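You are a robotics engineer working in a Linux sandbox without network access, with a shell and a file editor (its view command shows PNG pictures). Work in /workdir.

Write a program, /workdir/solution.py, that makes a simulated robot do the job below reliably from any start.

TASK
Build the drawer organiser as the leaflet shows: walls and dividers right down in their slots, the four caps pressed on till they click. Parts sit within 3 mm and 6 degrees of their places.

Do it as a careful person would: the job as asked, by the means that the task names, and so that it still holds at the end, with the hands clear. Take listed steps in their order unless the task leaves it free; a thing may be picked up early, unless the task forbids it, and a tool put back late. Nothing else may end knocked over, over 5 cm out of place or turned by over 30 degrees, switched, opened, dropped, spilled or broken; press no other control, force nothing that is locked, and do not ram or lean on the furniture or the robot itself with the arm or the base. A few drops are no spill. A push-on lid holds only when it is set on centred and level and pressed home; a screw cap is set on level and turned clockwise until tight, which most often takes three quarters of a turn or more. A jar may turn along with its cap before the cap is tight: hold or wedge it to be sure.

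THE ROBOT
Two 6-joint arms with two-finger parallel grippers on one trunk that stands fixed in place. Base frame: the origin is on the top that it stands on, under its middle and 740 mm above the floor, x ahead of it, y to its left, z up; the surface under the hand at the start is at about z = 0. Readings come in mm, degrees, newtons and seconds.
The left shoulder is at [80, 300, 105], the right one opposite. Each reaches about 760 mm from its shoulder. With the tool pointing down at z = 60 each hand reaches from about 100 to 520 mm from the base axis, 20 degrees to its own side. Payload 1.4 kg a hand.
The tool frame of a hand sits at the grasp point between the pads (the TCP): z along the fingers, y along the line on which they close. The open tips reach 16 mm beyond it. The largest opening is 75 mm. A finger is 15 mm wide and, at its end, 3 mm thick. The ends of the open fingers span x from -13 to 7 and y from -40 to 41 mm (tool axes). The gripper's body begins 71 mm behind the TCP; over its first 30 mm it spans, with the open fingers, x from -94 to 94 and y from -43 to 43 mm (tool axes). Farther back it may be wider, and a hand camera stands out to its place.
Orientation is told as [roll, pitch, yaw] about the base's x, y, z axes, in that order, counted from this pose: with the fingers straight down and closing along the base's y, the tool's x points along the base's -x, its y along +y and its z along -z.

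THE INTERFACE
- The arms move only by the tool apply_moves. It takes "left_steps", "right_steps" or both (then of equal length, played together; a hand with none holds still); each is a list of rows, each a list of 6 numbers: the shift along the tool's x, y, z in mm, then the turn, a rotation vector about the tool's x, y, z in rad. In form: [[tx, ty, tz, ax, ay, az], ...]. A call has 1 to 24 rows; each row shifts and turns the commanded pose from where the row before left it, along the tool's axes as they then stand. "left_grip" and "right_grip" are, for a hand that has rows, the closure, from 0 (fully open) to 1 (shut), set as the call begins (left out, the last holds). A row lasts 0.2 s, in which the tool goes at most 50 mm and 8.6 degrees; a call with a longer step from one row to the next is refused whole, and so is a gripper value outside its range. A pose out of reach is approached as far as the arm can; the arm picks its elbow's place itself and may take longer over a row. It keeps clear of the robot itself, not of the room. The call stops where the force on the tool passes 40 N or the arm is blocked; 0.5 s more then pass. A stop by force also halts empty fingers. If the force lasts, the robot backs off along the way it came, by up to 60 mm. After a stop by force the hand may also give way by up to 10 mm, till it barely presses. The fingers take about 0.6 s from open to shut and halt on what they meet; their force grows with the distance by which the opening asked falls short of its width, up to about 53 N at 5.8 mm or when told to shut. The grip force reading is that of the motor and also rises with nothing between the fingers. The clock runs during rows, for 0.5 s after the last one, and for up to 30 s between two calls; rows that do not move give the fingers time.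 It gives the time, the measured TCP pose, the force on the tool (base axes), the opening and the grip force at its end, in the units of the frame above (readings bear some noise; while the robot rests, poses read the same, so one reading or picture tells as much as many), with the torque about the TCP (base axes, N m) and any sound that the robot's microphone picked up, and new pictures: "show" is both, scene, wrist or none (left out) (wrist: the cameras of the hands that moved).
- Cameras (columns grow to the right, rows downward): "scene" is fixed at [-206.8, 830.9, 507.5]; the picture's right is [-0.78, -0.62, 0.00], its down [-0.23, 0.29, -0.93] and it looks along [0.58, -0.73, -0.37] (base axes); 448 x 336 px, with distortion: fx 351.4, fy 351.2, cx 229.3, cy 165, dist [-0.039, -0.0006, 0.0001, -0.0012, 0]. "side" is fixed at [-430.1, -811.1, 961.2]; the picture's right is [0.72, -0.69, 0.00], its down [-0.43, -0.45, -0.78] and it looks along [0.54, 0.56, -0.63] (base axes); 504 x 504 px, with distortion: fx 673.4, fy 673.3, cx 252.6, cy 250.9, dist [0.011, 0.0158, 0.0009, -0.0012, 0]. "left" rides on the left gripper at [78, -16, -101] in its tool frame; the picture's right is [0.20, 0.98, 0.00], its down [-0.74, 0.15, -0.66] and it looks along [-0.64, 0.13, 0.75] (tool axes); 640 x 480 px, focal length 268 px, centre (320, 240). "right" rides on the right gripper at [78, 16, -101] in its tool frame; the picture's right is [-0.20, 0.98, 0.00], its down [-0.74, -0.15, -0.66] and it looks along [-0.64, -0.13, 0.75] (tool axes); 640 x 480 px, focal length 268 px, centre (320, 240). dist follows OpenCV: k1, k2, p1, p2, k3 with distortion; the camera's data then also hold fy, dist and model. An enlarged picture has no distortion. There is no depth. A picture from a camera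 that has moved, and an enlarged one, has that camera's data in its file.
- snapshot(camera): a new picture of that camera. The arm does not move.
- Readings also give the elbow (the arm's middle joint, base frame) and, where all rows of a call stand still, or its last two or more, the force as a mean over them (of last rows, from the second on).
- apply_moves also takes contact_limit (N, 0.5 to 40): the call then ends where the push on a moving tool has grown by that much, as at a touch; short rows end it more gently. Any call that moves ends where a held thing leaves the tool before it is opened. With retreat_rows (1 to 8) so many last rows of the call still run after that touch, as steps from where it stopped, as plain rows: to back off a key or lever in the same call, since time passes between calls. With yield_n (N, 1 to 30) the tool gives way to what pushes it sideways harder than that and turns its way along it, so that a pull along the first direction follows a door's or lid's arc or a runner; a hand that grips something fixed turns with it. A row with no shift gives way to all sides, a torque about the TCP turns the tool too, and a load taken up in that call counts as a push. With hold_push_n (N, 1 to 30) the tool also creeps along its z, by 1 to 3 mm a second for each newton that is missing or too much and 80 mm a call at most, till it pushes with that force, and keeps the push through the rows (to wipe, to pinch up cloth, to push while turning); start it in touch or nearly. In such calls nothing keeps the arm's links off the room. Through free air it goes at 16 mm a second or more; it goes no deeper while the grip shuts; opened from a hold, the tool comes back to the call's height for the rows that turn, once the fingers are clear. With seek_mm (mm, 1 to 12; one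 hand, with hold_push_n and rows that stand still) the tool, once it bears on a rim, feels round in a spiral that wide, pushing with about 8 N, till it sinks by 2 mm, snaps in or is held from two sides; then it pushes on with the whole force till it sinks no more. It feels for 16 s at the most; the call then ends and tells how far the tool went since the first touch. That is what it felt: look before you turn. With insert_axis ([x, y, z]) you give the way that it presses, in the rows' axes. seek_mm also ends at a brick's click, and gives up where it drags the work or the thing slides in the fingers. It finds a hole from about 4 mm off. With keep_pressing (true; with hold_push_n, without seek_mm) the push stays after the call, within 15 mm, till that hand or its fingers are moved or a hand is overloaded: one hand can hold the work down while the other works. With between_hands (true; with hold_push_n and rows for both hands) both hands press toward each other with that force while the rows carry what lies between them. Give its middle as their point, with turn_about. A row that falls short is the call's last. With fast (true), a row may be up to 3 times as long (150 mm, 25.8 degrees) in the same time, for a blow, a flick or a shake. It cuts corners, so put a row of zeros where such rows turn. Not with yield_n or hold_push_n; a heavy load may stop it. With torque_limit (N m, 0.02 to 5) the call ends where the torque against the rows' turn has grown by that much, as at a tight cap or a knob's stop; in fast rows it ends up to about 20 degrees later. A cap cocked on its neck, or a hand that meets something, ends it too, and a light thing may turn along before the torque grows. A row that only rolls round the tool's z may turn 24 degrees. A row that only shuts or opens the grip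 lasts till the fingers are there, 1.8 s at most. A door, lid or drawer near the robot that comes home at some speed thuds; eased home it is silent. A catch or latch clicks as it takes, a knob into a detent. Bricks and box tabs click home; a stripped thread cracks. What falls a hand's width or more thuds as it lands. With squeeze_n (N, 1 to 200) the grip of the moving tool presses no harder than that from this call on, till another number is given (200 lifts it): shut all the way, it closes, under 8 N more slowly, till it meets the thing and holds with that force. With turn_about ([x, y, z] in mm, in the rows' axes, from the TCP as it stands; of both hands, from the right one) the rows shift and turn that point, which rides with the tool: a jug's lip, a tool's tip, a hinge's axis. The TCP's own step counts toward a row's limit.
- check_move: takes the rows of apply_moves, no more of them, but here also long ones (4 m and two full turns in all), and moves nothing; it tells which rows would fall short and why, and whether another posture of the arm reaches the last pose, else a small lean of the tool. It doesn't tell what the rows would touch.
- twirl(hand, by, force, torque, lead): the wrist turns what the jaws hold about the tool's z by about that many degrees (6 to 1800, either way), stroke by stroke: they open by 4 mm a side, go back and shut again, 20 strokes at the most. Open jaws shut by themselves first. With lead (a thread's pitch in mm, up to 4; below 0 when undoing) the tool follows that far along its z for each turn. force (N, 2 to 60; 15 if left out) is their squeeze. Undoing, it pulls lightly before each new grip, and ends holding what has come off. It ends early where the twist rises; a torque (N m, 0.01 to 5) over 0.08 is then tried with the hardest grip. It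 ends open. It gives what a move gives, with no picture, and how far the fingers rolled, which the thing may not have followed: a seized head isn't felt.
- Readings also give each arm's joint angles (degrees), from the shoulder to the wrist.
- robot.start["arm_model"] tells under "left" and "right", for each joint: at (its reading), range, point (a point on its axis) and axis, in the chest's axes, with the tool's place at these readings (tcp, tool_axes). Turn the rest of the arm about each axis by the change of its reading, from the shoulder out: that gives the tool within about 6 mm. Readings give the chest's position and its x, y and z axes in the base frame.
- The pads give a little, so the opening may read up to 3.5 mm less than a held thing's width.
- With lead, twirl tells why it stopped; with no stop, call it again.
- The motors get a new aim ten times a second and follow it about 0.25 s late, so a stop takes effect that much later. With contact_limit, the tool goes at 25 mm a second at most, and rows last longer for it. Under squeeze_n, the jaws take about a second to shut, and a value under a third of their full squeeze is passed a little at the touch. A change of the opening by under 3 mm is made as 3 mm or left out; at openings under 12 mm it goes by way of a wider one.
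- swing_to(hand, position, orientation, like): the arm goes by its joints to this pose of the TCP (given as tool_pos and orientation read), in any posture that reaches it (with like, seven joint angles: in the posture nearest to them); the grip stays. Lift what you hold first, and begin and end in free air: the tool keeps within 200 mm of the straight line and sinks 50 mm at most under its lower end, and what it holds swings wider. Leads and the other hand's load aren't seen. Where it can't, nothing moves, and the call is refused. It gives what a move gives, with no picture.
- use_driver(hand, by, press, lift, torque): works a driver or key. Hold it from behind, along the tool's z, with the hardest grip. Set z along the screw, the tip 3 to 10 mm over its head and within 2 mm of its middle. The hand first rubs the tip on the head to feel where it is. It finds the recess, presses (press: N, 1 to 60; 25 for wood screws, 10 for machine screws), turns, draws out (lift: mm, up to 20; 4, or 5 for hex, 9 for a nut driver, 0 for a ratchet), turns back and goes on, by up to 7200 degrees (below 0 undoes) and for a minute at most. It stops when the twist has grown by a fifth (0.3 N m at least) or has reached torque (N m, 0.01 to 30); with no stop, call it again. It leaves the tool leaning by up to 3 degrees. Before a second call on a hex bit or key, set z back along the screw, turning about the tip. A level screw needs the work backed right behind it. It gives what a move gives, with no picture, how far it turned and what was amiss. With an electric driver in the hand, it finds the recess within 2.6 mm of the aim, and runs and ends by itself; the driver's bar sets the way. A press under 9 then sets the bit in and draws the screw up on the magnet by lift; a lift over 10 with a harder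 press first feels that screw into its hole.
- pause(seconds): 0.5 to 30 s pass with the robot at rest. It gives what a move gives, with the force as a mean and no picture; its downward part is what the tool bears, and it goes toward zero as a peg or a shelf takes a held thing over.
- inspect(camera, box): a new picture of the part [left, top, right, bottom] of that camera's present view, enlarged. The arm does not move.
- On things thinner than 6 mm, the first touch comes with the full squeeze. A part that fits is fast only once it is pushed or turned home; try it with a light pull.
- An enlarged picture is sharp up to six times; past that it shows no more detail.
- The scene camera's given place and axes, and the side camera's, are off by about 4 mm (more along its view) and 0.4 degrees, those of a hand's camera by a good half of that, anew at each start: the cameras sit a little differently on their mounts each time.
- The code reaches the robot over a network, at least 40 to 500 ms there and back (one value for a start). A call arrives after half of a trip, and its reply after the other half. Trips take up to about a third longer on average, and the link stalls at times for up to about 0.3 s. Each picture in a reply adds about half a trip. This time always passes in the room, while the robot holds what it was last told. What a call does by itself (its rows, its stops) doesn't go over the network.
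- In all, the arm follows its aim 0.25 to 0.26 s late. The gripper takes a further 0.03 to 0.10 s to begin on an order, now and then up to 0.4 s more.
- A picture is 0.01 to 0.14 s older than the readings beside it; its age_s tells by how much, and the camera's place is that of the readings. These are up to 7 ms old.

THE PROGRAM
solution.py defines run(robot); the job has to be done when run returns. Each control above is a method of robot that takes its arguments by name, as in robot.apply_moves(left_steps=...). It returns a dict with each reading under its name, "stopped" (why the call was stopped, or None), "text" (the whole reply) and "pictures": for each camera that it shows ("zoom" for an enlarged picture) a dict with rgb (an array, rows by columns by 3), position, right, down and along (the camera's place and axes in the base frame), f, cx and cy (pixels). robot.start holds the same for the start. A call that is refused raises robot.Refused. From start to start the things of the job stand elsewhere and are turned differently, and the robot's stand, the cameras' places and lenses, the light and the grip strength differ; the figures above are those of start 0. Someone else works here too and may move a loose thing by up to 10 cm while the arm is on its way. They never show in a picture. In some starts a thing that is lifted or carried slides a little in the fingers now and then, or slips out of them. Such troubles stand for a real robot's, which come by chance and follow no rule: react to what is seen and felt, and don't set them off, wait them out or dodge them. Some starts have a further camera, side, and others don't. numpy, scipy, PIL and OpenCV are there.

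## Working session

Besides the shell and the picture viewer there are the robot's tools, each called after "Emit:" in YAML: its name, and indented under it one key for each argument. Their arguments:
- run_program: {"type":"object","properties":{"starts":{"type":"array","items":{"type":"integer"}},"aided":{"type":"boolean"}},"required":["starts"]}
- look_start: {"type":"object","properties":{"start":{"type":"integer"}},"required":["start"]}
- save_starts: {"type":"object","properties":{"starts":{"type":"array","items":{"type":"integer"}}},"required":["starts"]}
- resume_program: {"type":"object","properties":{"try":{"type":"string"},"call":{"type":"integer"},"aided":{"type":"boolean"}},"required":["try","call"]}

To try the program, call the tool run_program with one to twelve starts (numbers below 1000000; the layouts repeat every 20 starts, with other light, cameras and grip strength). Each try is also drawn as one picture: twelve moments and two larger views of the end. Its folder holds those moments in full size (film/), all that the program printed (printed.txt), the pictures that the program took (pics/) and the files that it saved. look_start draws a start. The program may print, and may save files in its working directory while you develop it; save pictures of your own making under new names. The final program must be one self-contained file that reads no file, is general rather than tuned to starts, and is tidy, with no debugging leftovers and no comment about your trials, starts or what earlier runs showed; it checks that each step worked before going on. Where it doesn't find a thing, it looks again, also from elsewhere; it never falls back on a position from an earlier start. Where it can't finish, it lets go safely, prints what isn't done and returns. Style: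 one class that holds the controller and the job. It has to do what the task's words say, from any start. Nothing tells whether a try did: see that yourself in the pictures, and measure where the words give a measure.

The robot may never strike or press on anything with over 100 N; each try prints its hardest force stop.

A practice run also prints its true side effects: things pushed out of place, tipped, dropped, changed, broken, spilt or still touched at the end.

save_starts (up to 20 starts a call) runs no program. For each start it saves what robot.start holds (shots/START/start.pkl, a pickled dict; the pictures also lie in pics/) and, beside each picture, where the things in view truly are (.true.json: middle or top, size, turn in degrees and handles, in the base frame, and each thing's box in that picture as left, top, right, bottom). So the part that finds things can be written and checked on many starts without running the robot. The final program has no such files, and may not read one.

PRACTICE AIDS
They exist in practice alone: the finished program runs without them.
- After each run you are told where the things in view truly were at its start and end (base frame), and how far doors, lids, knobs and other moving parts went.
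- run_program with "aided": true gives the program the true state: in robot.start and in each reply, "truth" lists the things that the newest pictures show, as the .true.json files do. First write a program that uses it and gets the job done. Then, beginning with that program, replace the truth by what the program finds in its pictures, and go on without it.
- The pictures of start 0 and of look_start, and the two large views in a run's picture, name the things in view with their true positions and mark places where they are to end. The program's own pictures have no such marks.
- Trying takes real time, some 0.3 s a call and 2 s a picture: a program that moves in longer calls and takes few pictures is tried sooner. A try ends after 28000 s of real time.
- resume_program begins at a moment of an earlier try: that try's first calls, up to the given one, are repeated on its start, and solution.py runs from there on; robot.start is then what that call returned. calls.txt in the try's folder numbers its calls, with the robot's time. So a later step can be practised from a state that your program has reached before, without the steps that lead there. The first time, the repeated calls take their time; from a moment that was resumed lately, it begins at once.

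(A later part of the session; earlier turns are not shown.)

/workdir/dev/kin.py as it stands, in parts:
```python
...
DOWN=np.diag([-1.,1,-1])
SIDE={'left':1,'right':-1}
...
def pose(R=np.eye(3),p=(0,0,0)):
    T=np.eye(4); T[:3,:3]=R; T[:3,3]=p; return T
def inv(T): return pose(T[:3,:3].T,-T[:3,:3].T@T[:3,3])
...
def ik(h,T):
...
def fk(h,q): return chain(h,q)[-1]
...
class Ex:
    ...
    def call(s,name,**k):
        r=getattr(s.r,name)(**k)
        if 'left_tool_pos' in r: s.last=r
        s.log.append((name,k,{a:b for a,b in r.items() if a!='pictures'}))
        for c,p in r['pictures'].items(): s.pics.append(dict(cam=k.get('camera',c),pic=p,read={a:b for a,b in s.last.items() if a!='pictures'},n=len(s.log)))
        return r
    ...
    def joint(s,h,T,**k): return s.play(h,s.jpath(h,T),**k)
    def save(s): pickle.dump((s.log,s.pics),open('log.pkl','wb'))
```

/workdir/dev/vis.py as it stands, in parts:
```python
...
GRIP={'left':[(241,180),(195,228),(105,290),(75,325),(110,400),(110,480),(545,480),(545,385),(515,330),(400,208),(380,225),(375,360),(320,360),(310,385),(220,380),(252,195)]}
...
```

View /workdir/dev/m.png

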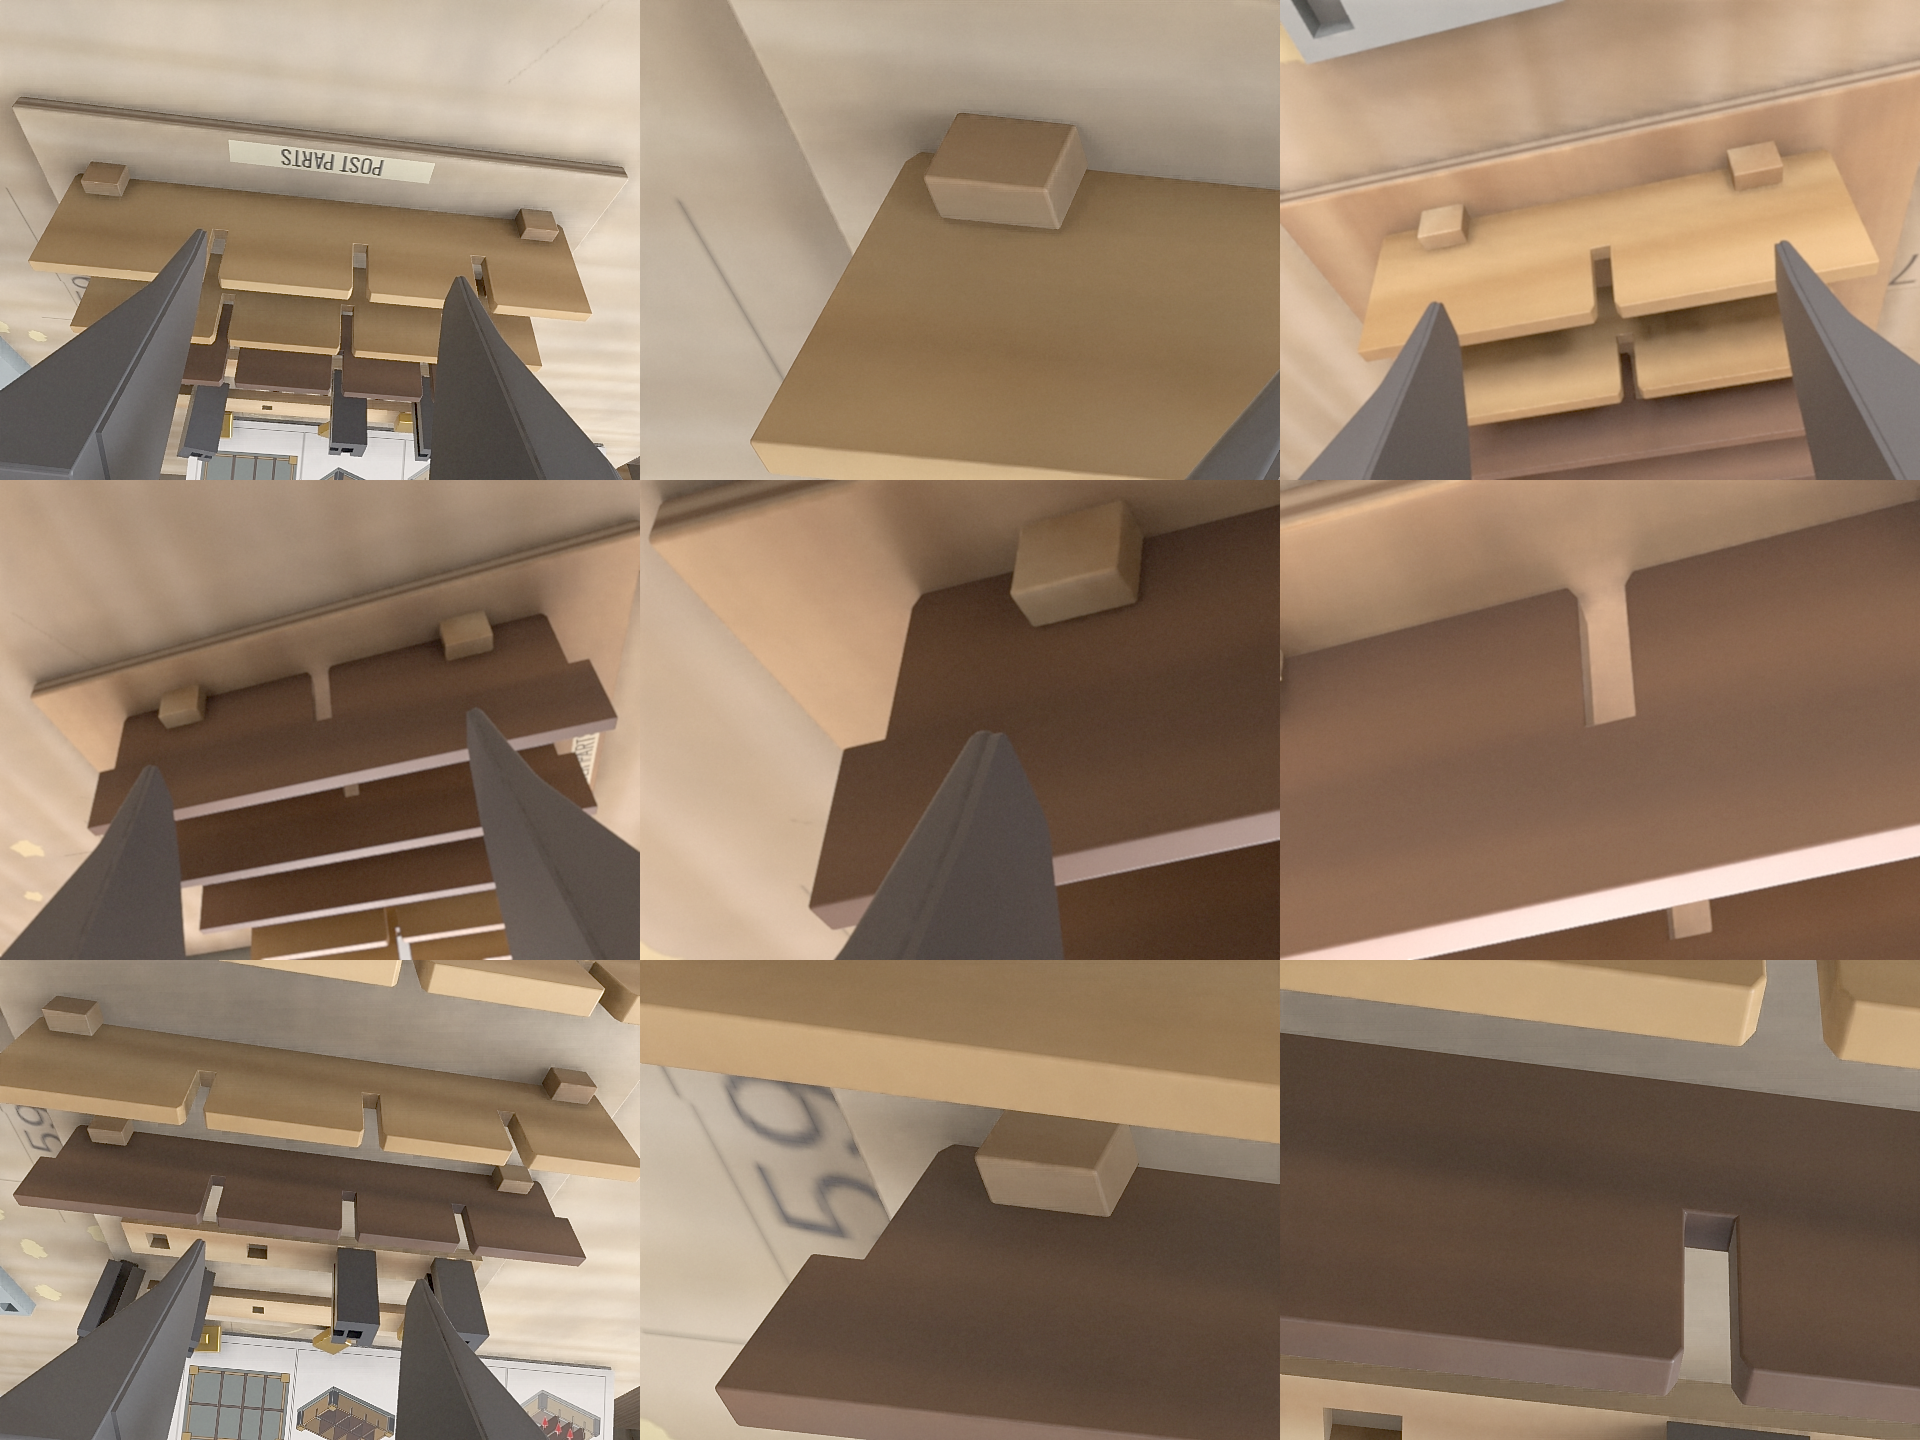

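```bash
cd /workdir/dev; export OMP_NUM_THREADS=1 OPENBLAS_NUM_THREADS=1; cat > t.py <<'E'
from vis import *
np.set_printoptions(precision=1,suppress=True,linewidth=190)
rng=np.random.default_rng(0)
CAM={h:pose(np.array([[.2029*s,-.7386,-.6429],[.9792,.153*s,.1332*s],[0,-.6566,.7543]]),[78,-16*s,-101]) for h,s in SIDE.items()}
def best(h,zone,zmax,k=3):
    g=np.array([[x,y,20] for x in np.linspace(*zone[:2],9) for y in np.linspace(*zone[2:],9)])
    m=np.ones((480,640),np.uint8); cv2.fillPoly(m,[np.int32(GRIP[h])],0)
    N=60000; c=rng.uniform([50,-600,200],[520,600,zmax],(N,3))
    R=Rot.from_euler('ZYZ',rng.uniform([-180,0,-180],[180,60,180],(N,3)),degrees=True).as_matrix()@DOWN
    T=np.tile(np.eye(4),(N,1,1)); T[:,:3,:3]=R; T[:,:3,3]=c; Tt=T@inv(CAM[h]); q,mg=ik(h,Tt); ok=(mg>5)&(Tt[:,2,3]>140)&(Tt[:,0,3]<500)&(Tt[:,1,3]*SIDE[h]>-60)&(abs(q[:,0])<80); T,Tt,q=T[ok],Tt[ok],q[ok]
    d=g[None]-T[:,None,:3,3]; C=np.einsum('nki,nij->nkj',d,T[:,:3,:3]); u=C[...,:2]/np.maximum(C[...,2:],1)*268+[320,240]
    ins=(u[...,0]>0)&(u[...,0]<639)&(u[...,1]>0)&(u[...,1]<479); ui=np.clip(u,0,[639,479]).astype(int); ins&=m[ui[...,1],ui[...,0]]>0
    steep=-d[...,2]/np.linalg.norm(d,axis=2); sc=(ins*steep**1.0).mean(1)
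    for i in np.argsort(-sc)[:k]: print(h,zone,'%.2f %.2f'%(sc[i],ins[i].mean()),'q',q[i],'cam',T[i,:3,3],'tcp',Tt[i,:3,3])
for zmax in (450,650):
    best('left',(140,580,-300,220),zmax); best('left',(160,620,-20,500),zmax); best('left',(350,600,-20,500),zmax); best('right',(140,470,-600,-120),zmax)
E
python3 t.py
```

```text
left (140, 580, -300, 220) 0.71 0.90 q [ -1.4  -4.3 102.8  51.3 -52.9  90.6] cam [331.2 168.  386.1] tcp [377.7 133.2 271.3]
left (140, 580, -300, 220) 0.69 0.78 q [-19.7   3.5  76.3  67.3 -28.1 100.8] cam [335.9  59.4 427.8] tcp [381.3  61.7 307.5]
left (140, 580, -300, 220) 0.69 0.83 q [-13.8 -13.9 100.8  56.6 -39.3 110.4] cam [299.5 111.7 423.9] tcp [333.7  91.2 301.6]
left (160, 620, -20, 500) 0.71 0.84 q [ 40.   -7.8  86.8  82.7 -39.5 107.1] cam [355.3 381.1 438.2] tcp [363.8 374.7 310. ]
left (160, 620, -20, 500) 0.66 0.75 q [ 39.9 -20.6  98.3  81.3 -30.1 105. ] cam [316.1 343.  411.3] tcp [317.3 358.3 283.6]
left (160, 620, -20, 500) 0.65 0.75 q [-28.7 -10.6  82.5  81.   32.9 -92.6] cam [306.2 323.  437.6] tcp [361.5 280.1 329.6]
left (350, 600, -20, 500) 0.82 0.93 q [  6.8 -10.3  84.6  74.2 -25.9 101.6] cam [343.3 199.7 439.9] tcp [377.9 225.8 318.8]
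left (350, 600, -20, 500) 0.79 0.91 q [ 40.7  -6.3  84.   80.5 -47.4  76.8] cam [309.6 341.8 447.6] tcp [360.3 358.4 330.6]
left (350, 600, -20, 500) 0.78 0.84 q [  9.5  -3.3  73.   81.6 -18.2 110.6] cam [389.7 229.7 448.3] tcp [403.2 264.8 325.3]
right (140, 470, -600, -120) 0.78 0.86 q [-62.4 -17.   95.   78.8  35.3 -95.9] cam [ 281.6 -431.8  424.6] tcp [ 291.2 -458.   299. ]
right (140, 470, -600, -120) 0.75 0.86 q [-79.8 -36.  116.2  79.2  36.4 -99.6] cam [ 217.7 -424.   378.9] tcp [ 220.9 -440.8  251.4]
right (140, 470, -600, -120) 0.74 0.84 q [ -15.9  -40.6  104.    78.4    8.9 -111.1] cam [ 247.7 -232.1  409.7] tcp [ 266.9 -290.2  296.6]
left (140, 580, -300, 220) 0.75 0.86 q [-14.3  13.5  64.1  78.4 -41.3  99.1] cam [375.2  83.9 445.6] tcp [396.8  67.3 319.9]
left (140, 580, -300, 220) 0.72 0.85 q [ -78.2  -10.8   76.8   74.5   45.6 -106.7] cam [231.2 125.2 505.9] tcp [262.9  54.7 403.1]
left (140, 580, -300, 220) 0.70 0.80 q [-75.6  19.2  56.9  80.3  47.9 -98.2] cam [272.    1.3 448.2] tcp [306.8 -46.6 334. ]
left (160, 620, -20, 500) 0.69 0.79 q [ 22.8 -25.6  95.2  80.  -36.9 104. ] cam [279.1 250.3 458. ] tcp [310.9 260.3 333.8]
left (160, 620, -20, 500) 0.69 0.79 q [ 37.5 -22.9  91.9  77.6 -44.2 103.9] cam [284.3 311.3 482.5] tcp [326.5 319.9 361.3]
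left (160, 620, -20, 500) 0.67 0.78 q [ 33.1  -6.2  92.5  80.2 -39.7  92.3] cam [354.5 331.1 402.4] tcp [366.5 332.8 274.4]
left (350, 600, -20, 500) 0.81 0.91 q [ 13.4 -14.6  86.1  75.  -27.3 101.7] cam [328.2 226.9 451.9] tcp [364.5 254.6 331.7]
left (350, 600, -20, 500) 0.79 0.94 q [ 46.4  -1.3  83.   81.7 -50.8 101.5] cam [352.1 426.5 451.3] tcp [378.4 407.8 326.8]
left (350, 600, -20, 500) 0.78 0.86 q [ 28.3   9.1  65.8  74.8 -42.1 108.8] cam [431.2 357.3 473.3] tcp [462.4 355.3 348.5]
right (140, 470, -600, -120) 0.76 0.85 q [ -46.8  -18.1  100.3   74.4   26.9 -104.1] cam [ 324.3 -389.5  392.8] tcp [ 322.5 -414.4  266.6]
right (140, 470, -600, -120) 0.75 0.83 q [ -37.1  -35.1   95.9   78.    27.7 -112.5] cam [ 257.4 -292.9  471.3] tcp [ 286.7 -329.6  351.6]
right (140, 470, -600, -120) 0.75 0.84 q [ -45.4  -11.1   94.1   82.5   21.8 -102.7] cam [ 342.8 -399.2  375.1] tcp [ 320.4 -419.2  250.1]
```

```bash
cd /workdir
cat dev/kin.py - > solution.py <<'E'
def zoom(e,cam,c,P):
    C=(np.array(P)-c['position'])@np.array([c['right'],c['down'],c['along']]).T; u=C[:,:2]/C[:,2:]*c['f']+[c['cx'],c['cy']]
    lo=np.maximum(u.min(0),0); hi=np.minimum(u.max(0),[640,480]); m=(lo+hi)/2; hw=min(320,max(54,(hi-lo)[0]/2,(hi-lo)[1]/1.5)); hh=hw*.75
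    m=np.clip(m,[hw,hh],[640-hw,480-hh])
    return e.call('inspect',camera=cam,box=[int(m[0]-hw),int(m[1]-hh),int(m[0]+hw),int(m[1]+hh)])
def run(robot):
    e=Ex(robot); tr=robot.start['truth']; d=[t for t in tr if t['name']=='long divider'][0]['centre']
    zone=[[d[0]+x,d[1]+y,20] for x in(0,260) for y in(-270,170)]
    Q=[[10,-8,85,75,-28,105],[-20,3,78,70,-30,102],[-42,10,76,78,-20,105],[-45,-15,110,78,0,0],[-70,0,75,76,42,-102],[-28,-10,82,80,33,-95],[30,-25,105,70,0,0]]
    for h,s in SIDE.items():
        for i,q in enumerate(Q):
            e.joint(h,fk(h,np.array(q)*[s,1,1,1,s,s]))
            if i<6:
                c=e.call('apply_moves',**{h+'_steps':[[0]*6]},show='wrist')['pictures'][h]
                if h=='left' and i in(0,1,5): zoom(e,h,c,zone)
    e.save()
E
```

```text
(no output)
```

Emit:
run_program:
  starts: [20,21,22,23,24,25,26,27,28,29]
  aided: true

```text
start 20: the program ran to its end; ended at 57 s after 29 calls; force stops 0; side effects: none; picture: runs/007_start20/film.png
truly, at the start (base frame, mm): organiser bottom middle [310.0, -68.0, 6.0], turned -1.0 degrees; corner post middle [377.0, 328.0, 41.0], turned -166.0 degrees; corner post middle [435.0, 96.0, 32.0], turned 102.0 degrees; corner post middle [405.0, 224.0, 41.0], turned -90.0 degrees; corner post middle [375.0, 130.0, 41.0], turned -27.0 degrees; long organiser wall middle [248.0, 255.0, 37.0], turned -90.0 degrees; short organiser wall middle [353.0, -248.0, 37.0], turned -11.0 degrees; long organiser wall middle [294.0, 255.0, 37.0], turned -90.0 degrees; short organiser wall middle [344.0, -295.0, 37.0], turned -11.0 degrees; long divider middle [340.0, 255.0, 37.0], turned -90.0 degrees; cross divider middle [335.0, -342.0, 37.0], turned -11.0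 degrees; cross divider middle [326.0, -389.0, 37.0], turned -11.0 degrees; cross divider middle [317.0, -436.0, 37.0], turned -11.0 degrees; post cap middle [438.0, 359.0, 18.0], turned 39.0 degrees; post cap middle [470.0, 286.0, 19.0], turned -90.0 degrees; post cap middle [470.0, 224.0, 19.0], turned -90.0 degrees
truly, at the end (base frame, mm): organiser bottom middle [310.0, -68.0, 6.0], turned -1.0 degrees; corner post middle [377.0, 328.0, 41.0], turned -166.0 degrees; corner post middle [435.0, 96.0, 32.0], turned 102.0 degrees; corner post middle [405.0, 224.0, 41.0], turned -90.0 degrees; corner post middle [375.0, 130.0, 41.0], turned -27.0 degrees; long organiser wall middle [248.0, 255.0, 37.0], turned -90.0 degrees; short organiser wall middle [353.0, -248.0, 37.0], turned -11.0 degrees; long organiser wall middle [294.0, 255.0, 37.0], turned -90.0 degrees; short organiser wall middle [344.0, -295.0, 37.0], turned -11.0 degrees; long divider middle [340.0, 255.0, 37.0], turned -90.0 degrees; cross divider middle [335.0, -342.0, 37.0], turned -11.0 degrees; cross divider middle [326.0, -389.0, 37.0], turned -11.0 degrees; cross divider middle [317.0, -436.0, 37.0], turned -11.0 degrees; post cap middle [438.0, 359.0, 18.0], turned 39.0 degrees; post cap middle [470.0, 286.0, 19.0], turned -90.0 degrees; post cap middle [470.0, 224.0, 19.0], turned -90.0 degrees

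start 21: the program ran to its end; ended at 59 s after 29 calls; force stops 0; side effects: none; picture: runs/007_start21/film.png
truly, at the start (base frame, mm): organiser bottom middle [351.0, 23.0, 6.0], turned -177.0 degrees; corner post middle [405.0, 448.0, 41.0], turned -90.0 degrees; corner post middle [390.0, 201.0, 32.0], turned -43.0 degrees; corner post middle [405.0, 324.0, 41.0], turned -90.0 degrees; corner post middle [405.0, 262.0, 41.0], turned -90.0 degrees; long organiser wall middle [248.0, 355.0, 37.0], turned -90.0 degrees; short organiser wall middle [335.0, -160.0, 37.0], turned 0.0 degrees; long organiser wall middle [294.0, 355.0, 37.0], turned -90.0 degrees; short organiser wall middle [335.0, -208.0, 37.0], turned 0.0 degrees; long divider middle [340.0, 355.0, 37.0], turned -90.0 degrees; cross divider middle [335.0, -256.0, 37.0], turned 0.0 degrees; cross divider middle [334.0, -304.0, 37.0], turned 0.0 degrees; cross divider middle [334.0, -352.0, 37.0], turned 0.0 degrees; post cap middle [496.0, 455.0, 18.0], turned -170.0 degrees; post cap middle [431.0, 376.0, 18.0], turned 86.0 degrees; post cap middle [470.0, 324.0, 19.0], turned -90.0 degrees
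truly, at the end (base frame, mm): organiser bottom middle [351.0, 23.0, 6.0], turned -177.0 degrees; corner post middle [405.0, 448.0, 41.0], turned -90.0 degrees; corner post middle [390.0, 201.0, 32.0], turned -43.0 degrees; corner post middle [405.0, 324.0, 41.0], turned -90.0 degrees; corner post middle [405.0, 262.0, 41.0], turned -90.0 degrees; long organiser wall middle [248.0, 355.0, 37.0], turned -90.0 degrees; short organiser wall middle [335.0, -160.0, 37.0], turned 0.0 degrees; long organiser wall middle [294.0, 355.0, 37.0], turned -90.0 degrees; short organiser wall middle [335.0, -208.0, 37.0], turned 0.0 degrees; long divider middle [340.0, 355.0, 37.0], turned -90.0 degrees; cross divider middle [335.0, -256.0, 37.0], turned 0.0 degrees; cross divider middle [334.0, -304.0, 37.0], turned 0.0 degrees; cross divider middle [334.0, -352.0, 37.0], turned 0.0 degrees; post cap middle [496.0, 455.0, 18.0], turned -170.0 degrees; post cap middle [431.0, 376.0, 18.0], turned 86.0 degrees; post cap middle [470.0, 324.0, 19.0], turned -90.0 degrees

start 22: the program ran to its end; ended at 51 s after 29 calls; force stops 0; side effects: none; picture: runs/007_start22/film.png
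truly, at the start (base frame, mm): organiser bottom middle [325.0, 47.0, 6.0], turned 91.0 degrees; corner post middle [405.0, 448.0, 41.0], turned -90.0 degrees; corner post middle [470.0, 234.0, 41.0], turned -148.0 degrees; corner post middle [369.0, 308.0, 38.0], turned -5.0 degrees; corner post middle [384.0, 166.0, 24.0], turned 30.0 degrees; long organiser wall middle [248.0, 355.0, 37.0], turned -90.0 degrees; short organiser wall middle [283.0, -167.0, 37.0], turned 4.0 degrees; long organiser wall middle [294.0, 355.0, 37.0], turned -90.0 degrees; short organiser wall middle [286.0, -214.0, 37.0], turned 4.0 degrees; long divider middle [338.0, 355.0, 37.0], turned -90.0 degrees; cross divider middle [289.0, -262.0, 37.0], turned 4.0 degrees; cross divider middle [293.0, -310.0, 37.0], turned 4.0 degrees; cross divider middle [296.0, -358.0, 37.0], turned 4.0 degrees; post cap middle [470.0, 448.0, 19.0], turned -90.0 degrees; post cap middle [446.0, 361.0, 17.0], turned 33.0 degrees; post cap middle [494.0, 306.0, 17.0], turned 55.0 degrees
truly, at the end (base frame, mm): organiser bottom middle [325.0, 47.0, 6.0], turned 91.0 degrees; corner post middle [405.0, 448.0, 41.0], turned -90.0 degrees; corner post middle [470.0, 234.0, 41.0], turned -148.0 degrees; corner post middle [369.0, 308.0, 38.0], turned -5.0 degrees; corner post middle [384.0, 166.0, 24.0], turned 30.0 degrees; long organiser wall middle [248.0, 355.0, 37.0], turned -90.0 degrees; short organiser wall middle [283.0, -167.0, 37.0], turned 4.0 degrees; long organiser wall middle [294.0, 355.0, 37.0], turned -90.0 degrees; short organiser wall middle [286.0, -214.0, 37.0], turned 4.0 degrees; long divider middle [338.0, 355.0, 37.0], turned -90.0 degrees; cross divider middle [289.0, -262.0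, 37.0], turned 4.0 degrees; cross divider middle [293.0, -310.0, 37.0], turned 4.0 degrees; cross divider middle [296.0, -358.0, 37.0], turned 4.0 degrees; post cap middle [470.0, 448.0, 19.0], turned -90.0 degrees; post cap middle [446.0, 361.0, 17.0], turned 33.0 degrees; post cap middle [494.0, 306.0, 17.0], turned 55.0 degrees

start 23: the program ran to its end; ended at 55 s after 29 calls; force stops 0; side effects: none; picture: runs/007_start23/film.png
truly, at the start (base frame, mm): organiser bottom middle [360.0, -50.0, 6.0], turned -90.0 degrees; corner post middle [398.0, 350.0, 41.0], turned -93.0 degrees; corner post middle [524.0, 85.0, 32.0], turned -73.0 degrees; corner post middle [392.0, 226.0, 41.0], turned -93.0 degrees; corner post middle [389.0, 164.0, 41.0], turned -93.0 degrees; long organiser wall middle [237.0, 265.0, 37.0], turned -93.0 degrees; short organiser wall middle [322.0, -244.0, 37.0], turned -7.0 degrees; long organiser wall middle [283.0, 263.0, 37.0], turned -93.0 degrees; short organiser wall middle [316.0, -292.0, 37.0], turned -7.0 degrees; long divider middle [329.0, 260.0, 37.0], turned -93.0 degrees; cross divider middle [310.0, -339.0, 37.0], turned -7.0 degrees; cross divider middle [304.0, -387.0, 37.0], turned -7.0 degrees; cross divider middle [298.0, -435.0, 37.0], turned -7.0 degrees; post cap middle [463.0, 347.0, 19.0], turned -93.0 degrees; post cap middle [434.0, 277.0, 18.0], turned -80.0 degrees; post cap middle [481.0, 227.0, 17.0], turned 2.0 degrees
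truly, at the end (base frame, mm): organiser bottom middle [360.0, -50.0, 6.0], turned -90.0 degrees; corner post middle [398.0, 350.0, 41.0], turned -93.0 degrees; corner post middle [524.0, 85.0, 32.0], turned -73.0 degrees; corner post middle [392.0, 226.0, 41.0], turned -93.0 degrees; corner post middle [389.0, 164.0, 41.0], turned -93.0 degrees; long organiser wall middle [237.0, 265.0, 37.0], turned -93.0 degrees; short organiser wall middle [322.0, -244.0, 37.0], turned -7.0 degrees; long organiser wall middle [283.0, 263.0, 37.0], turned -93.0 degrees; short organiser wall middle [316.0, -292.0, 37.0], turned -7.0 degrees; long divider middle [329.0, 260.0, 37.0], turned -93.0 degrees; cross divider middle [310.0, -339.0, 37.0], turned -7.0 degrees; cross divider middle [304.0, -387.0, 37.0], turned -7.0 degrees; cross divider middle [298.0, -435.0, 37.0], turned -7.0 degrees; post cap middle [463.0, 347.0, 19.0], turned -93.0 degrees; post cap middle [434.0, 277.0, 18.0], turned -80.0 degrees; post cap middle [481.0, 227.0, 17.0], turned 2.0 degrees

start 24: the program ran to its end; ended at 53 s after 29 calls; force stops 0; side effects: none; picture: runs/007_start24/film.png
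truly, at the start (base frame, mm): organiser bottom middle [371.0, -158.0, 6.0], turned -1.0 degrees; corner post middle [355.0, 248.0, 41.0], turned -90.0 degrees; corner post middle [355.0, 186.0, 41.0], turned -90.0 degrees; corner post middle [393.0, 7.0, 18.0], turned 29.0 degrees; corner post middle [319.0, 56.0, 37.0], turned 90.0 degrees; long organiser wall middle [198.0, 155.0, 37.0], turned -90.0 degrees; short organiser wall middle [239.0, -365.0, 37.0], turned 5.0 degrees; long organiser wall middle [244.0, 155.0, 37.0], turned -90.0 degrees; short organiser wall middle [243.0, -412.0, 37.0], turned 5.0 degrees; long divider middle [288.0, 155.0, 37.0], turned -90.0 degrees; cross divider middle [247.0, -460.0, 37.0], turned 5.0 degrees; cross divider middle [250.0, -508.0, 37.0], turned 5.0 degrees; cross divider middle [254.0, -556.0, 37.0], turned 5.0 degrees; post cap middle [451.0, 240.0, 18.0], turned 85.0 degrees; post cap middle [420.0, 186.0, 19.0], turned -90.0 degrees; post cap middle [383.0, 136.0, 18.0], turned 122.0 degrees
truly, at the end (base frame, mm): organiser bottom middle [371.0, -158.0, 6.0], turned -1.0 degrees; corner post middle [355.0, 248.0, 41.0], turned -90.0 degrees; corner post middle [355.0, 186.0, 41.0], turned -90.0 degrees; corner post middle [393.0, 7.0, 18.0], turned 29.0 degrees; corner post middle [319.0, 56.0, 37.0], turned 90.0 degrees; long organiser wall middle [198.0, 155.0, 37.0], turned -90.0 degrees; short organiser wall middle [239.0, -365.0, 37.0], turned 5.0 degrees; long organiser wall middle [244.0, 155.0, 37.0], turned -90.0 degrees; short organiser wall middle [243.0, -412.0, 37.0], turned 5.0 degrees; long divider middle [288.0, 155.0, 37.0], turned -90.0 degrees; cross divider middle [247.0, -460.0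, 37.0], turned 5.0 degrees; cross divider middle [250.0, -508.0, 37.0], turned 5.0 degrees; cross divider middle [254.0, -556.0, 37.0], turned 5.0 degrees; post cap middle [451.0, 240.0, 18.0], turned 85.0 degrees; post cap middle [420.0, 186.0, 19.0], turned -90.0 degrees; post cap middle [383.0, 136.0, 18.0], turned 122.0 degrees

start 25: the program ran to its end; ended at 53 s after 29 calls; force stops 0; side effects: none; picture: runs/007_start25/film.png
truly, at the start (base frame, mm): organiser bottom middle [393.0, 20.0, 6.0], turned -176.0 degrees; corner post middle [405.0, 448.0, 41.0], turned -90.0 degrees; corner post middle [405.0, 386.0, 41.0], turned -90.0 degrees; corner post middle [443.0, 232.0, 41.0], turned 159.0 degrees; corner post middle [438.0, 280.0, 41.0], turned -21.0 degrees; long organiser wall middle [248.0, 355.0, 37.0], turned -90.0 degrees; short organiser wall middle [341.0, -155.0, 37.0], turned 4.0 degrees; long organiser wall middle [294.0, 355.0, 37.0], turned -90.0 degrees; short organiser wall middle [344.0, -203.0, 37.0], turned 4.0 degrees; long divider middle [340.0, 355.0, 37.0], turned -90.0 degrees; cross divider middle [347.0, -251.0, 37.0], turned 4.0 degrees; cross divider middle [351.0, -298.0, 37.0], turned 4.0 degrees; cross divider middle [354.0, -346.0, 37.0], turned 4.0 degrees; post cap middle [470.0, 448.0, 19.0], turned -90.0 degrees; post cap middle [501.0, 386.0, 18.0], turned 59.0 degrees; post cap middle [527.0, 277.0, 15.0], turned 97.0 degrees
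truly, at the end (base frame, mm): organiser bottom middle [393.0, 20.0, 6.0], turned -176.0 degrees; corner post middle [405.0, 448.0, 41.0], turned -90.0 degrees; corner post middle [405.0, 386.0, 41.0], turned -90.0 degrees; corner post middle [443.0, 232.0, 41.0], turned 159.0 degrees; corner post middle [438.0, 280.0, 41.0], turned -21.0 degrees; long organiser wall middle [248.0, 355.0, 37.0], turned -90.0 degrees; short organiser wall middle [341.0, -155.0, 37.0], turned 4.0 degrees; long organiser wall middle [294.0, 355.0, 37.0], turned -90.0 degrees; short organiser wall middle [344.0, -203.0, 37.0], turned 4.0 degrees; long divider middle [340.0, 355.0, 37.0], turned -90.0 degrees; cross divider middle [347.0, -251.0, 37.0], turned 4.0 degrees; cross divider middle [351.0, -298.0, 37.0], turned 4.0 degrees; cross divider middle [354.0, -346.0, 37.0], turned 4.0 degrees; post cap middle [470.0, 448.0, 19.0], turned -90.0 degrees; post cap middle [501.0, 386.0, 18.0], turned 59.0 degrees; post cap middle [527.0, 277.0, 15.0], turned 97.0 degrees

start 26: the program ran to its end; ended at 61 s after 29 calls; force stops 0; side effects: none; picture: runs/007_start26/film.png
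truly, at the start (base frame, mm): organiser bottom middle [355.0, -167.0, 6.0], turned 3.0 degrees; corner post middle [405.0, 248.0, 41.0], turned -90.0 degrees; corner post middle [405.0, 186.0, 41.0], turned -90.0 degrees; corner post middle [365.0, 93.0, 21.0], turned 18.0 degrees; corner post middle [455.0, -7.0, 12.0], turned 60.0 degrees; long organiser wall middle [248.0, 155.0, 37.0], turned -90.0 degrees; short organiser wall middle [282.0, -345.0, 37.0], turned 10.0 degrees; long organiser wall middle [294.0, 155.0, 37.0], turned -90.0 degrees; short organiser wall middle [290.0, -392.0, 37.0], turned 10.0 degrees; long divider middle [340.0, 155.0, 37.0], turned -90.0 degrees; cross divider middle [298.0, -440.0, 37.0], turned 10.0 degrees; cross divider middle [307.0, -487.0, 37.0], turned 10.0 degrees; cross divider middle [315.0, -534.0, 37.0], turned 10.0 degrees; post cap middle [470.0, 248.0, 19.0], turned -90.0 degrees; post cap middle [433.0, 146.0, 17.0], turned -8.0 degrees; post cap middle [470.0, 124.0, 19.0], turned -90.0 degrees
truly, at the end (base frame, mm): organiser bottom middle [355.0, -167.0, 6.0], turned 3.0 degrees; corner post middle [405.0, 248.0, 41.0], turned -90.0 degrees; corner post middle [405.0, 186.0, 41.0], turned -90.0 degrees; corner post middle [365.0, 93.0, 21.0], turned 18.0 degrees; corner post middle [455.0, -7.0, 12.0], turned 60.0 degrees; long organiser wall middle [248.0, 155.0, 37.0], turned -90.0 degrees; short organiser wall middle [282.0, -345.0, 37.0], turned 10.0 degrees; long organiser wall middle [294.0, 155.0, 37.0], turned -90.0 degrees; short organiser wall middle [290.0, -392.0, 37.0], turned 10.0 degrees; long divider middle [340.0, 155.0, 37.0], turned -90.0 degrees; cross divider middle [298.0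, -440.0, 37.0], turned 10.0 degrees; cross divider middle [307.0, -487.0, 37.0], turned 10.0 degrees; cross divider middle [315.0, -534.0, 37.0], turned 10.0 degrees; post cap middle [470.0, 248.0, 19.0], turned -90.0 degrees; post cap middle [433.0, 146.0, 17.0], turned -8.0 degrees; post cap middle [470.0, 124.0, 19.0], turned -90.0 degrees

start 27: the program ran to its end; ended at 67 s after 29 calls; force stops 0; side effects: none; picture: runs/007_start27/film.png
truly, at the start (base frame, mm): organiser bottom middle [440.0, 56.0, 6.0], turned 89.0 degrees; corner post middle [405.0, 448.0, 41.0], turned -90.0 degrees; corner post middle [405.0, 386.0, 41.0], turned -90.0 degrees; corner post middle [405.0, 324.0, 41.0], turned -90.0 degrees; corner post middle [405.0, 262.0, 41.0], turned -90.0 degrees; long organiser wall middle [248.0, 355.0, 37.0], turned -90.0 degrees; short organiser wall middle [333.0, -158.0, 37.0], turned 12.0 degrees; long organiser wall middle [294.0, 355.0, 37.0], turned -90.0 degrees; short organiser wall middle [343.0, -205.0, 37.0], turned 12.0 degrees; long divider middle [340.0, 355.0, 37.0], turned -90.0 degrees; cross divider middle [352.0, -252.0, 37.0], turned 12.0 degrees; cross divider middle [362.0, -299.0, 37.0], turned 12.0 degrees; cross divider middle [372.0, -346.0, 37.0], turned 12.0 degrees; post cap middle [451.0, 465.0, 18.0], turned 60.0 degrees; post cap middle [500.0, 370.0, 18.0], turned -62.0 degrees; post cap middle [470.0, 324.0, 19.0], turned -90.0 degrees
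truly, at the end (base frame, mm): organiser bottom middle [440.0, 56.0, 6.0], turned 89.0 degrees; corner post middle [405.0, 448.0, 41.0], turned -90.0 degrees; corner post middle [405.0, 386.0, 41.0], turned -90.0 degrees; corner post middle [405.0, 324.0, 41.0], turned -90.0 degrees; corner post middle [405.0, 262.0, 41.0], turned -90.0 degrees; long organiser wall middle [248.0, 355.0, 37.0], turned -90.0 degrees; short organiser wall middle [333.0, -158.0, 37.0], turned 12.0 degrees; long organiser wall middle [294.0, 355.0, 37.0], turned -90.0 degrees; short organiser wall middle [343.0, -205.0, 37.0], turned 12.0 degrees; long divider middle [340.0, 355.0, 37.0], turned -90.0 degrees; cross divider middle [352.0, -252.0, 37.0], turned 12.0 degrees; cross divider middle [362.0, -299.0, 37.0], turned 12.0 degrees; cross divider middle [372.0, -346.0, 37.0], turned 12.0 degrees; post cap middle [451.0, 465.0, 18.0], turned 60.0 degrees; post cap middle [500.0, 370.0, 18.0], turned -62.0 degrees; post cap middle [470.0, 324.0, 19.0], turned -90.0 degrees

start 28: the program ran to its end; ended at 52 s after 29 calls; force stops 0; side effects: none; picture: runs/007_start28/film.png
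truly, at the start (base frame, mm): organiser bottom middle [374.0, -148.0, 6.0], turned -172.0 degrees; corner post middle [405.0, 298.0, 41.0], turned -90.0 degrees; corner post middle [535.0, 49.0, 32.0], turned 177.0 degrees; corner post middle [372.0, 183.0, 41.0], turned 11.0 degrees; corner post middle [377.0, 127.0, 41.0], turned 93.0 degrees; long organiser wall middle [248.0, 205.0, 37.0], turned -90.0 degrees; short organiser wall middle [294.0, -315.0, 37.0], turned -4.0 degrees; long organiser wall middle [294.0, 205.0, 37.0], turned -90.0 degrees; short organiser wall middle [291.0, -363.0, 37.0], turned -4.0 degrees; long divider middle [340.0, 205.0, 37.0], turned -90.0 degrees; cross divider middle [288.0, -410.0, 37.0], turned -4.0 degrees; cross divider middle [285.0, -458.0, 37.0], turned -4.0 degrees; cross divider middle [282.0, -506.0, 37.0], turned -4.0 degrees; post cap middle [502.0, 299.0, 18.0], turned 73.0 degrees; post cap middle [431.0, 241.0, 17.0], turned 69.0 degrees; post cap middle [470.0, 174.0, 19.0], turned -90.0 degrees
truly, at the end (base frame, mm): organiser bottom middle [374.0, -148.0, 6.0], turned -172.0 degrees; corner post middle [405.0, 298.0, 41.0], turned -90.0 degrees; corner post middle [535.0, 49.0, 32.0], turned 177.0 degrees; corner post middle [372.0, 183.0, 41.0], turned 11.0 degrees; corner post middle [377.0, 127.0, 41.0], turned 93.0 degrees; long organiser wall middle [248.0, 205.0, 37.0], turned -90.0 degrees; short organiser wall middle [294.0, -315.0, 37.0], turned -4.0 degrees; long organiser wall middle [294.0, 205.0, 37.0], turned -90.0 degrees; short organiser wall middle [291.0, -363.0, 37.0], turned -4.0 degrees; long divider middle [340.0, 205.0, 37.0], turned -90.0 degrees; cross divider middle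 [288.0, -410.0, 37.0], turned -4.0 degrees; cross divider middle [285.0, -458.0, 37.0], turned -4.0 degrees; cross divider middle [282.0, -506.0, 37.0], turned -4.0 degrees; post cap middle [502.0, 299.0, 18.0], turned 73.0 degrees; post cap middle [431.0, 241.0, 17.0], turned 69.0 degrees; post cap middle [470.0, 174.0, 19.0], turned -90.0 degrees

start 29: the program ran to its end; ended at 55 s after 29 calls; force stops 0; side effects: none; picture: runs/007_start29/film.png
truly, at the start (base frame, mm): organiser bottom middle [325.0, -61.0, 6.0], turned -92.0 degrees; corner post middle [372.0, 363.0, 41.0], turned 8.0 degrees; corner post middle [405.0, 286.0, 41.0], turned -90.0 degrees; corner post middle [405.0, 224.0, 41.0], turned -90.0 degrees; corner post middle [462.0, 67.0, 12.0], turned 39.0 degrees; long organiser wall middle [248.0, 255.0, 37.0], turned -90.0 degrees; short organiser wall middle [338.0, -267.0, 37.0], turned -6.0 degrees; long organiser wall middle [294.0, 255.0, 37.0], turned -90.0 degrees; short organiser wall middle [332.0, -315.0, 37.0], turned -6.0 degrees; long divider middle [340.0, 255.0, 37.0], turned -90.0 degrees; cross divider middle [327.0, -363.0, 37.0], turned -6.0 degrees; cross divider middle [322.0, -411.0, 37.0], turned -6.0 degrees; cross divider middle [317.0, -458.0, 37.0], turned -6.0 degrees; post cap middle [470.0, 348.0, 19.0], turned -90.0 degrees; post cap middle [470.0, 286.0, 19.0], turned -90.0 degrees; post cap middle [470.0, 224.0, 19.0], turned -90.0 degrees
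truly, at the end (base frame, mm): organiser bottom middle [325.0, -61.0, 6.0], turned -92.0 degrees; corner post middle [372.0, 363.0, 41.0], turned 8.0 degrees; corner post middle [405.0, 286.0, 41.0], turned -90.0 degrees; corner post middle [405.0, 224.0, 41.0], turned -90.0 degrees; corner post middle [462.0, 67.0, 12.0], turned 39.0 degrees; long organiser wall middle [248.0, 255.0, 37.0], turned -90.0 degrees; short organiser wall middle [338.0, -267.0, 37.0], turned -6.0 degrees; long organiser wall middle [294.0, 255.0, 37.0], turned -90.0 degrees; short organiser wall middle [332.0, -315.0, 37.0], turned -6.0 degrees; long divider middle [340.0, 255.0, 37.0], turned -90.0 degrees; cross divider middle [327.0, -363.0, 37.0], turned -6.0 degrees; cross divider middle [322.0, -411.0, 37.0], turned -6.0 degrees; cross divider middle [317.0, -458.0, 37.0], turned -6.0 degrees; post cap middle [470.0, 348.0, 19.0], turned -90.0 degrees; post cap middle [470.0, 286.0, 19.0], turned -90.0 degrees; post cap middle [470.0, 224.0, 19.0], turned -90.0 degrees
```

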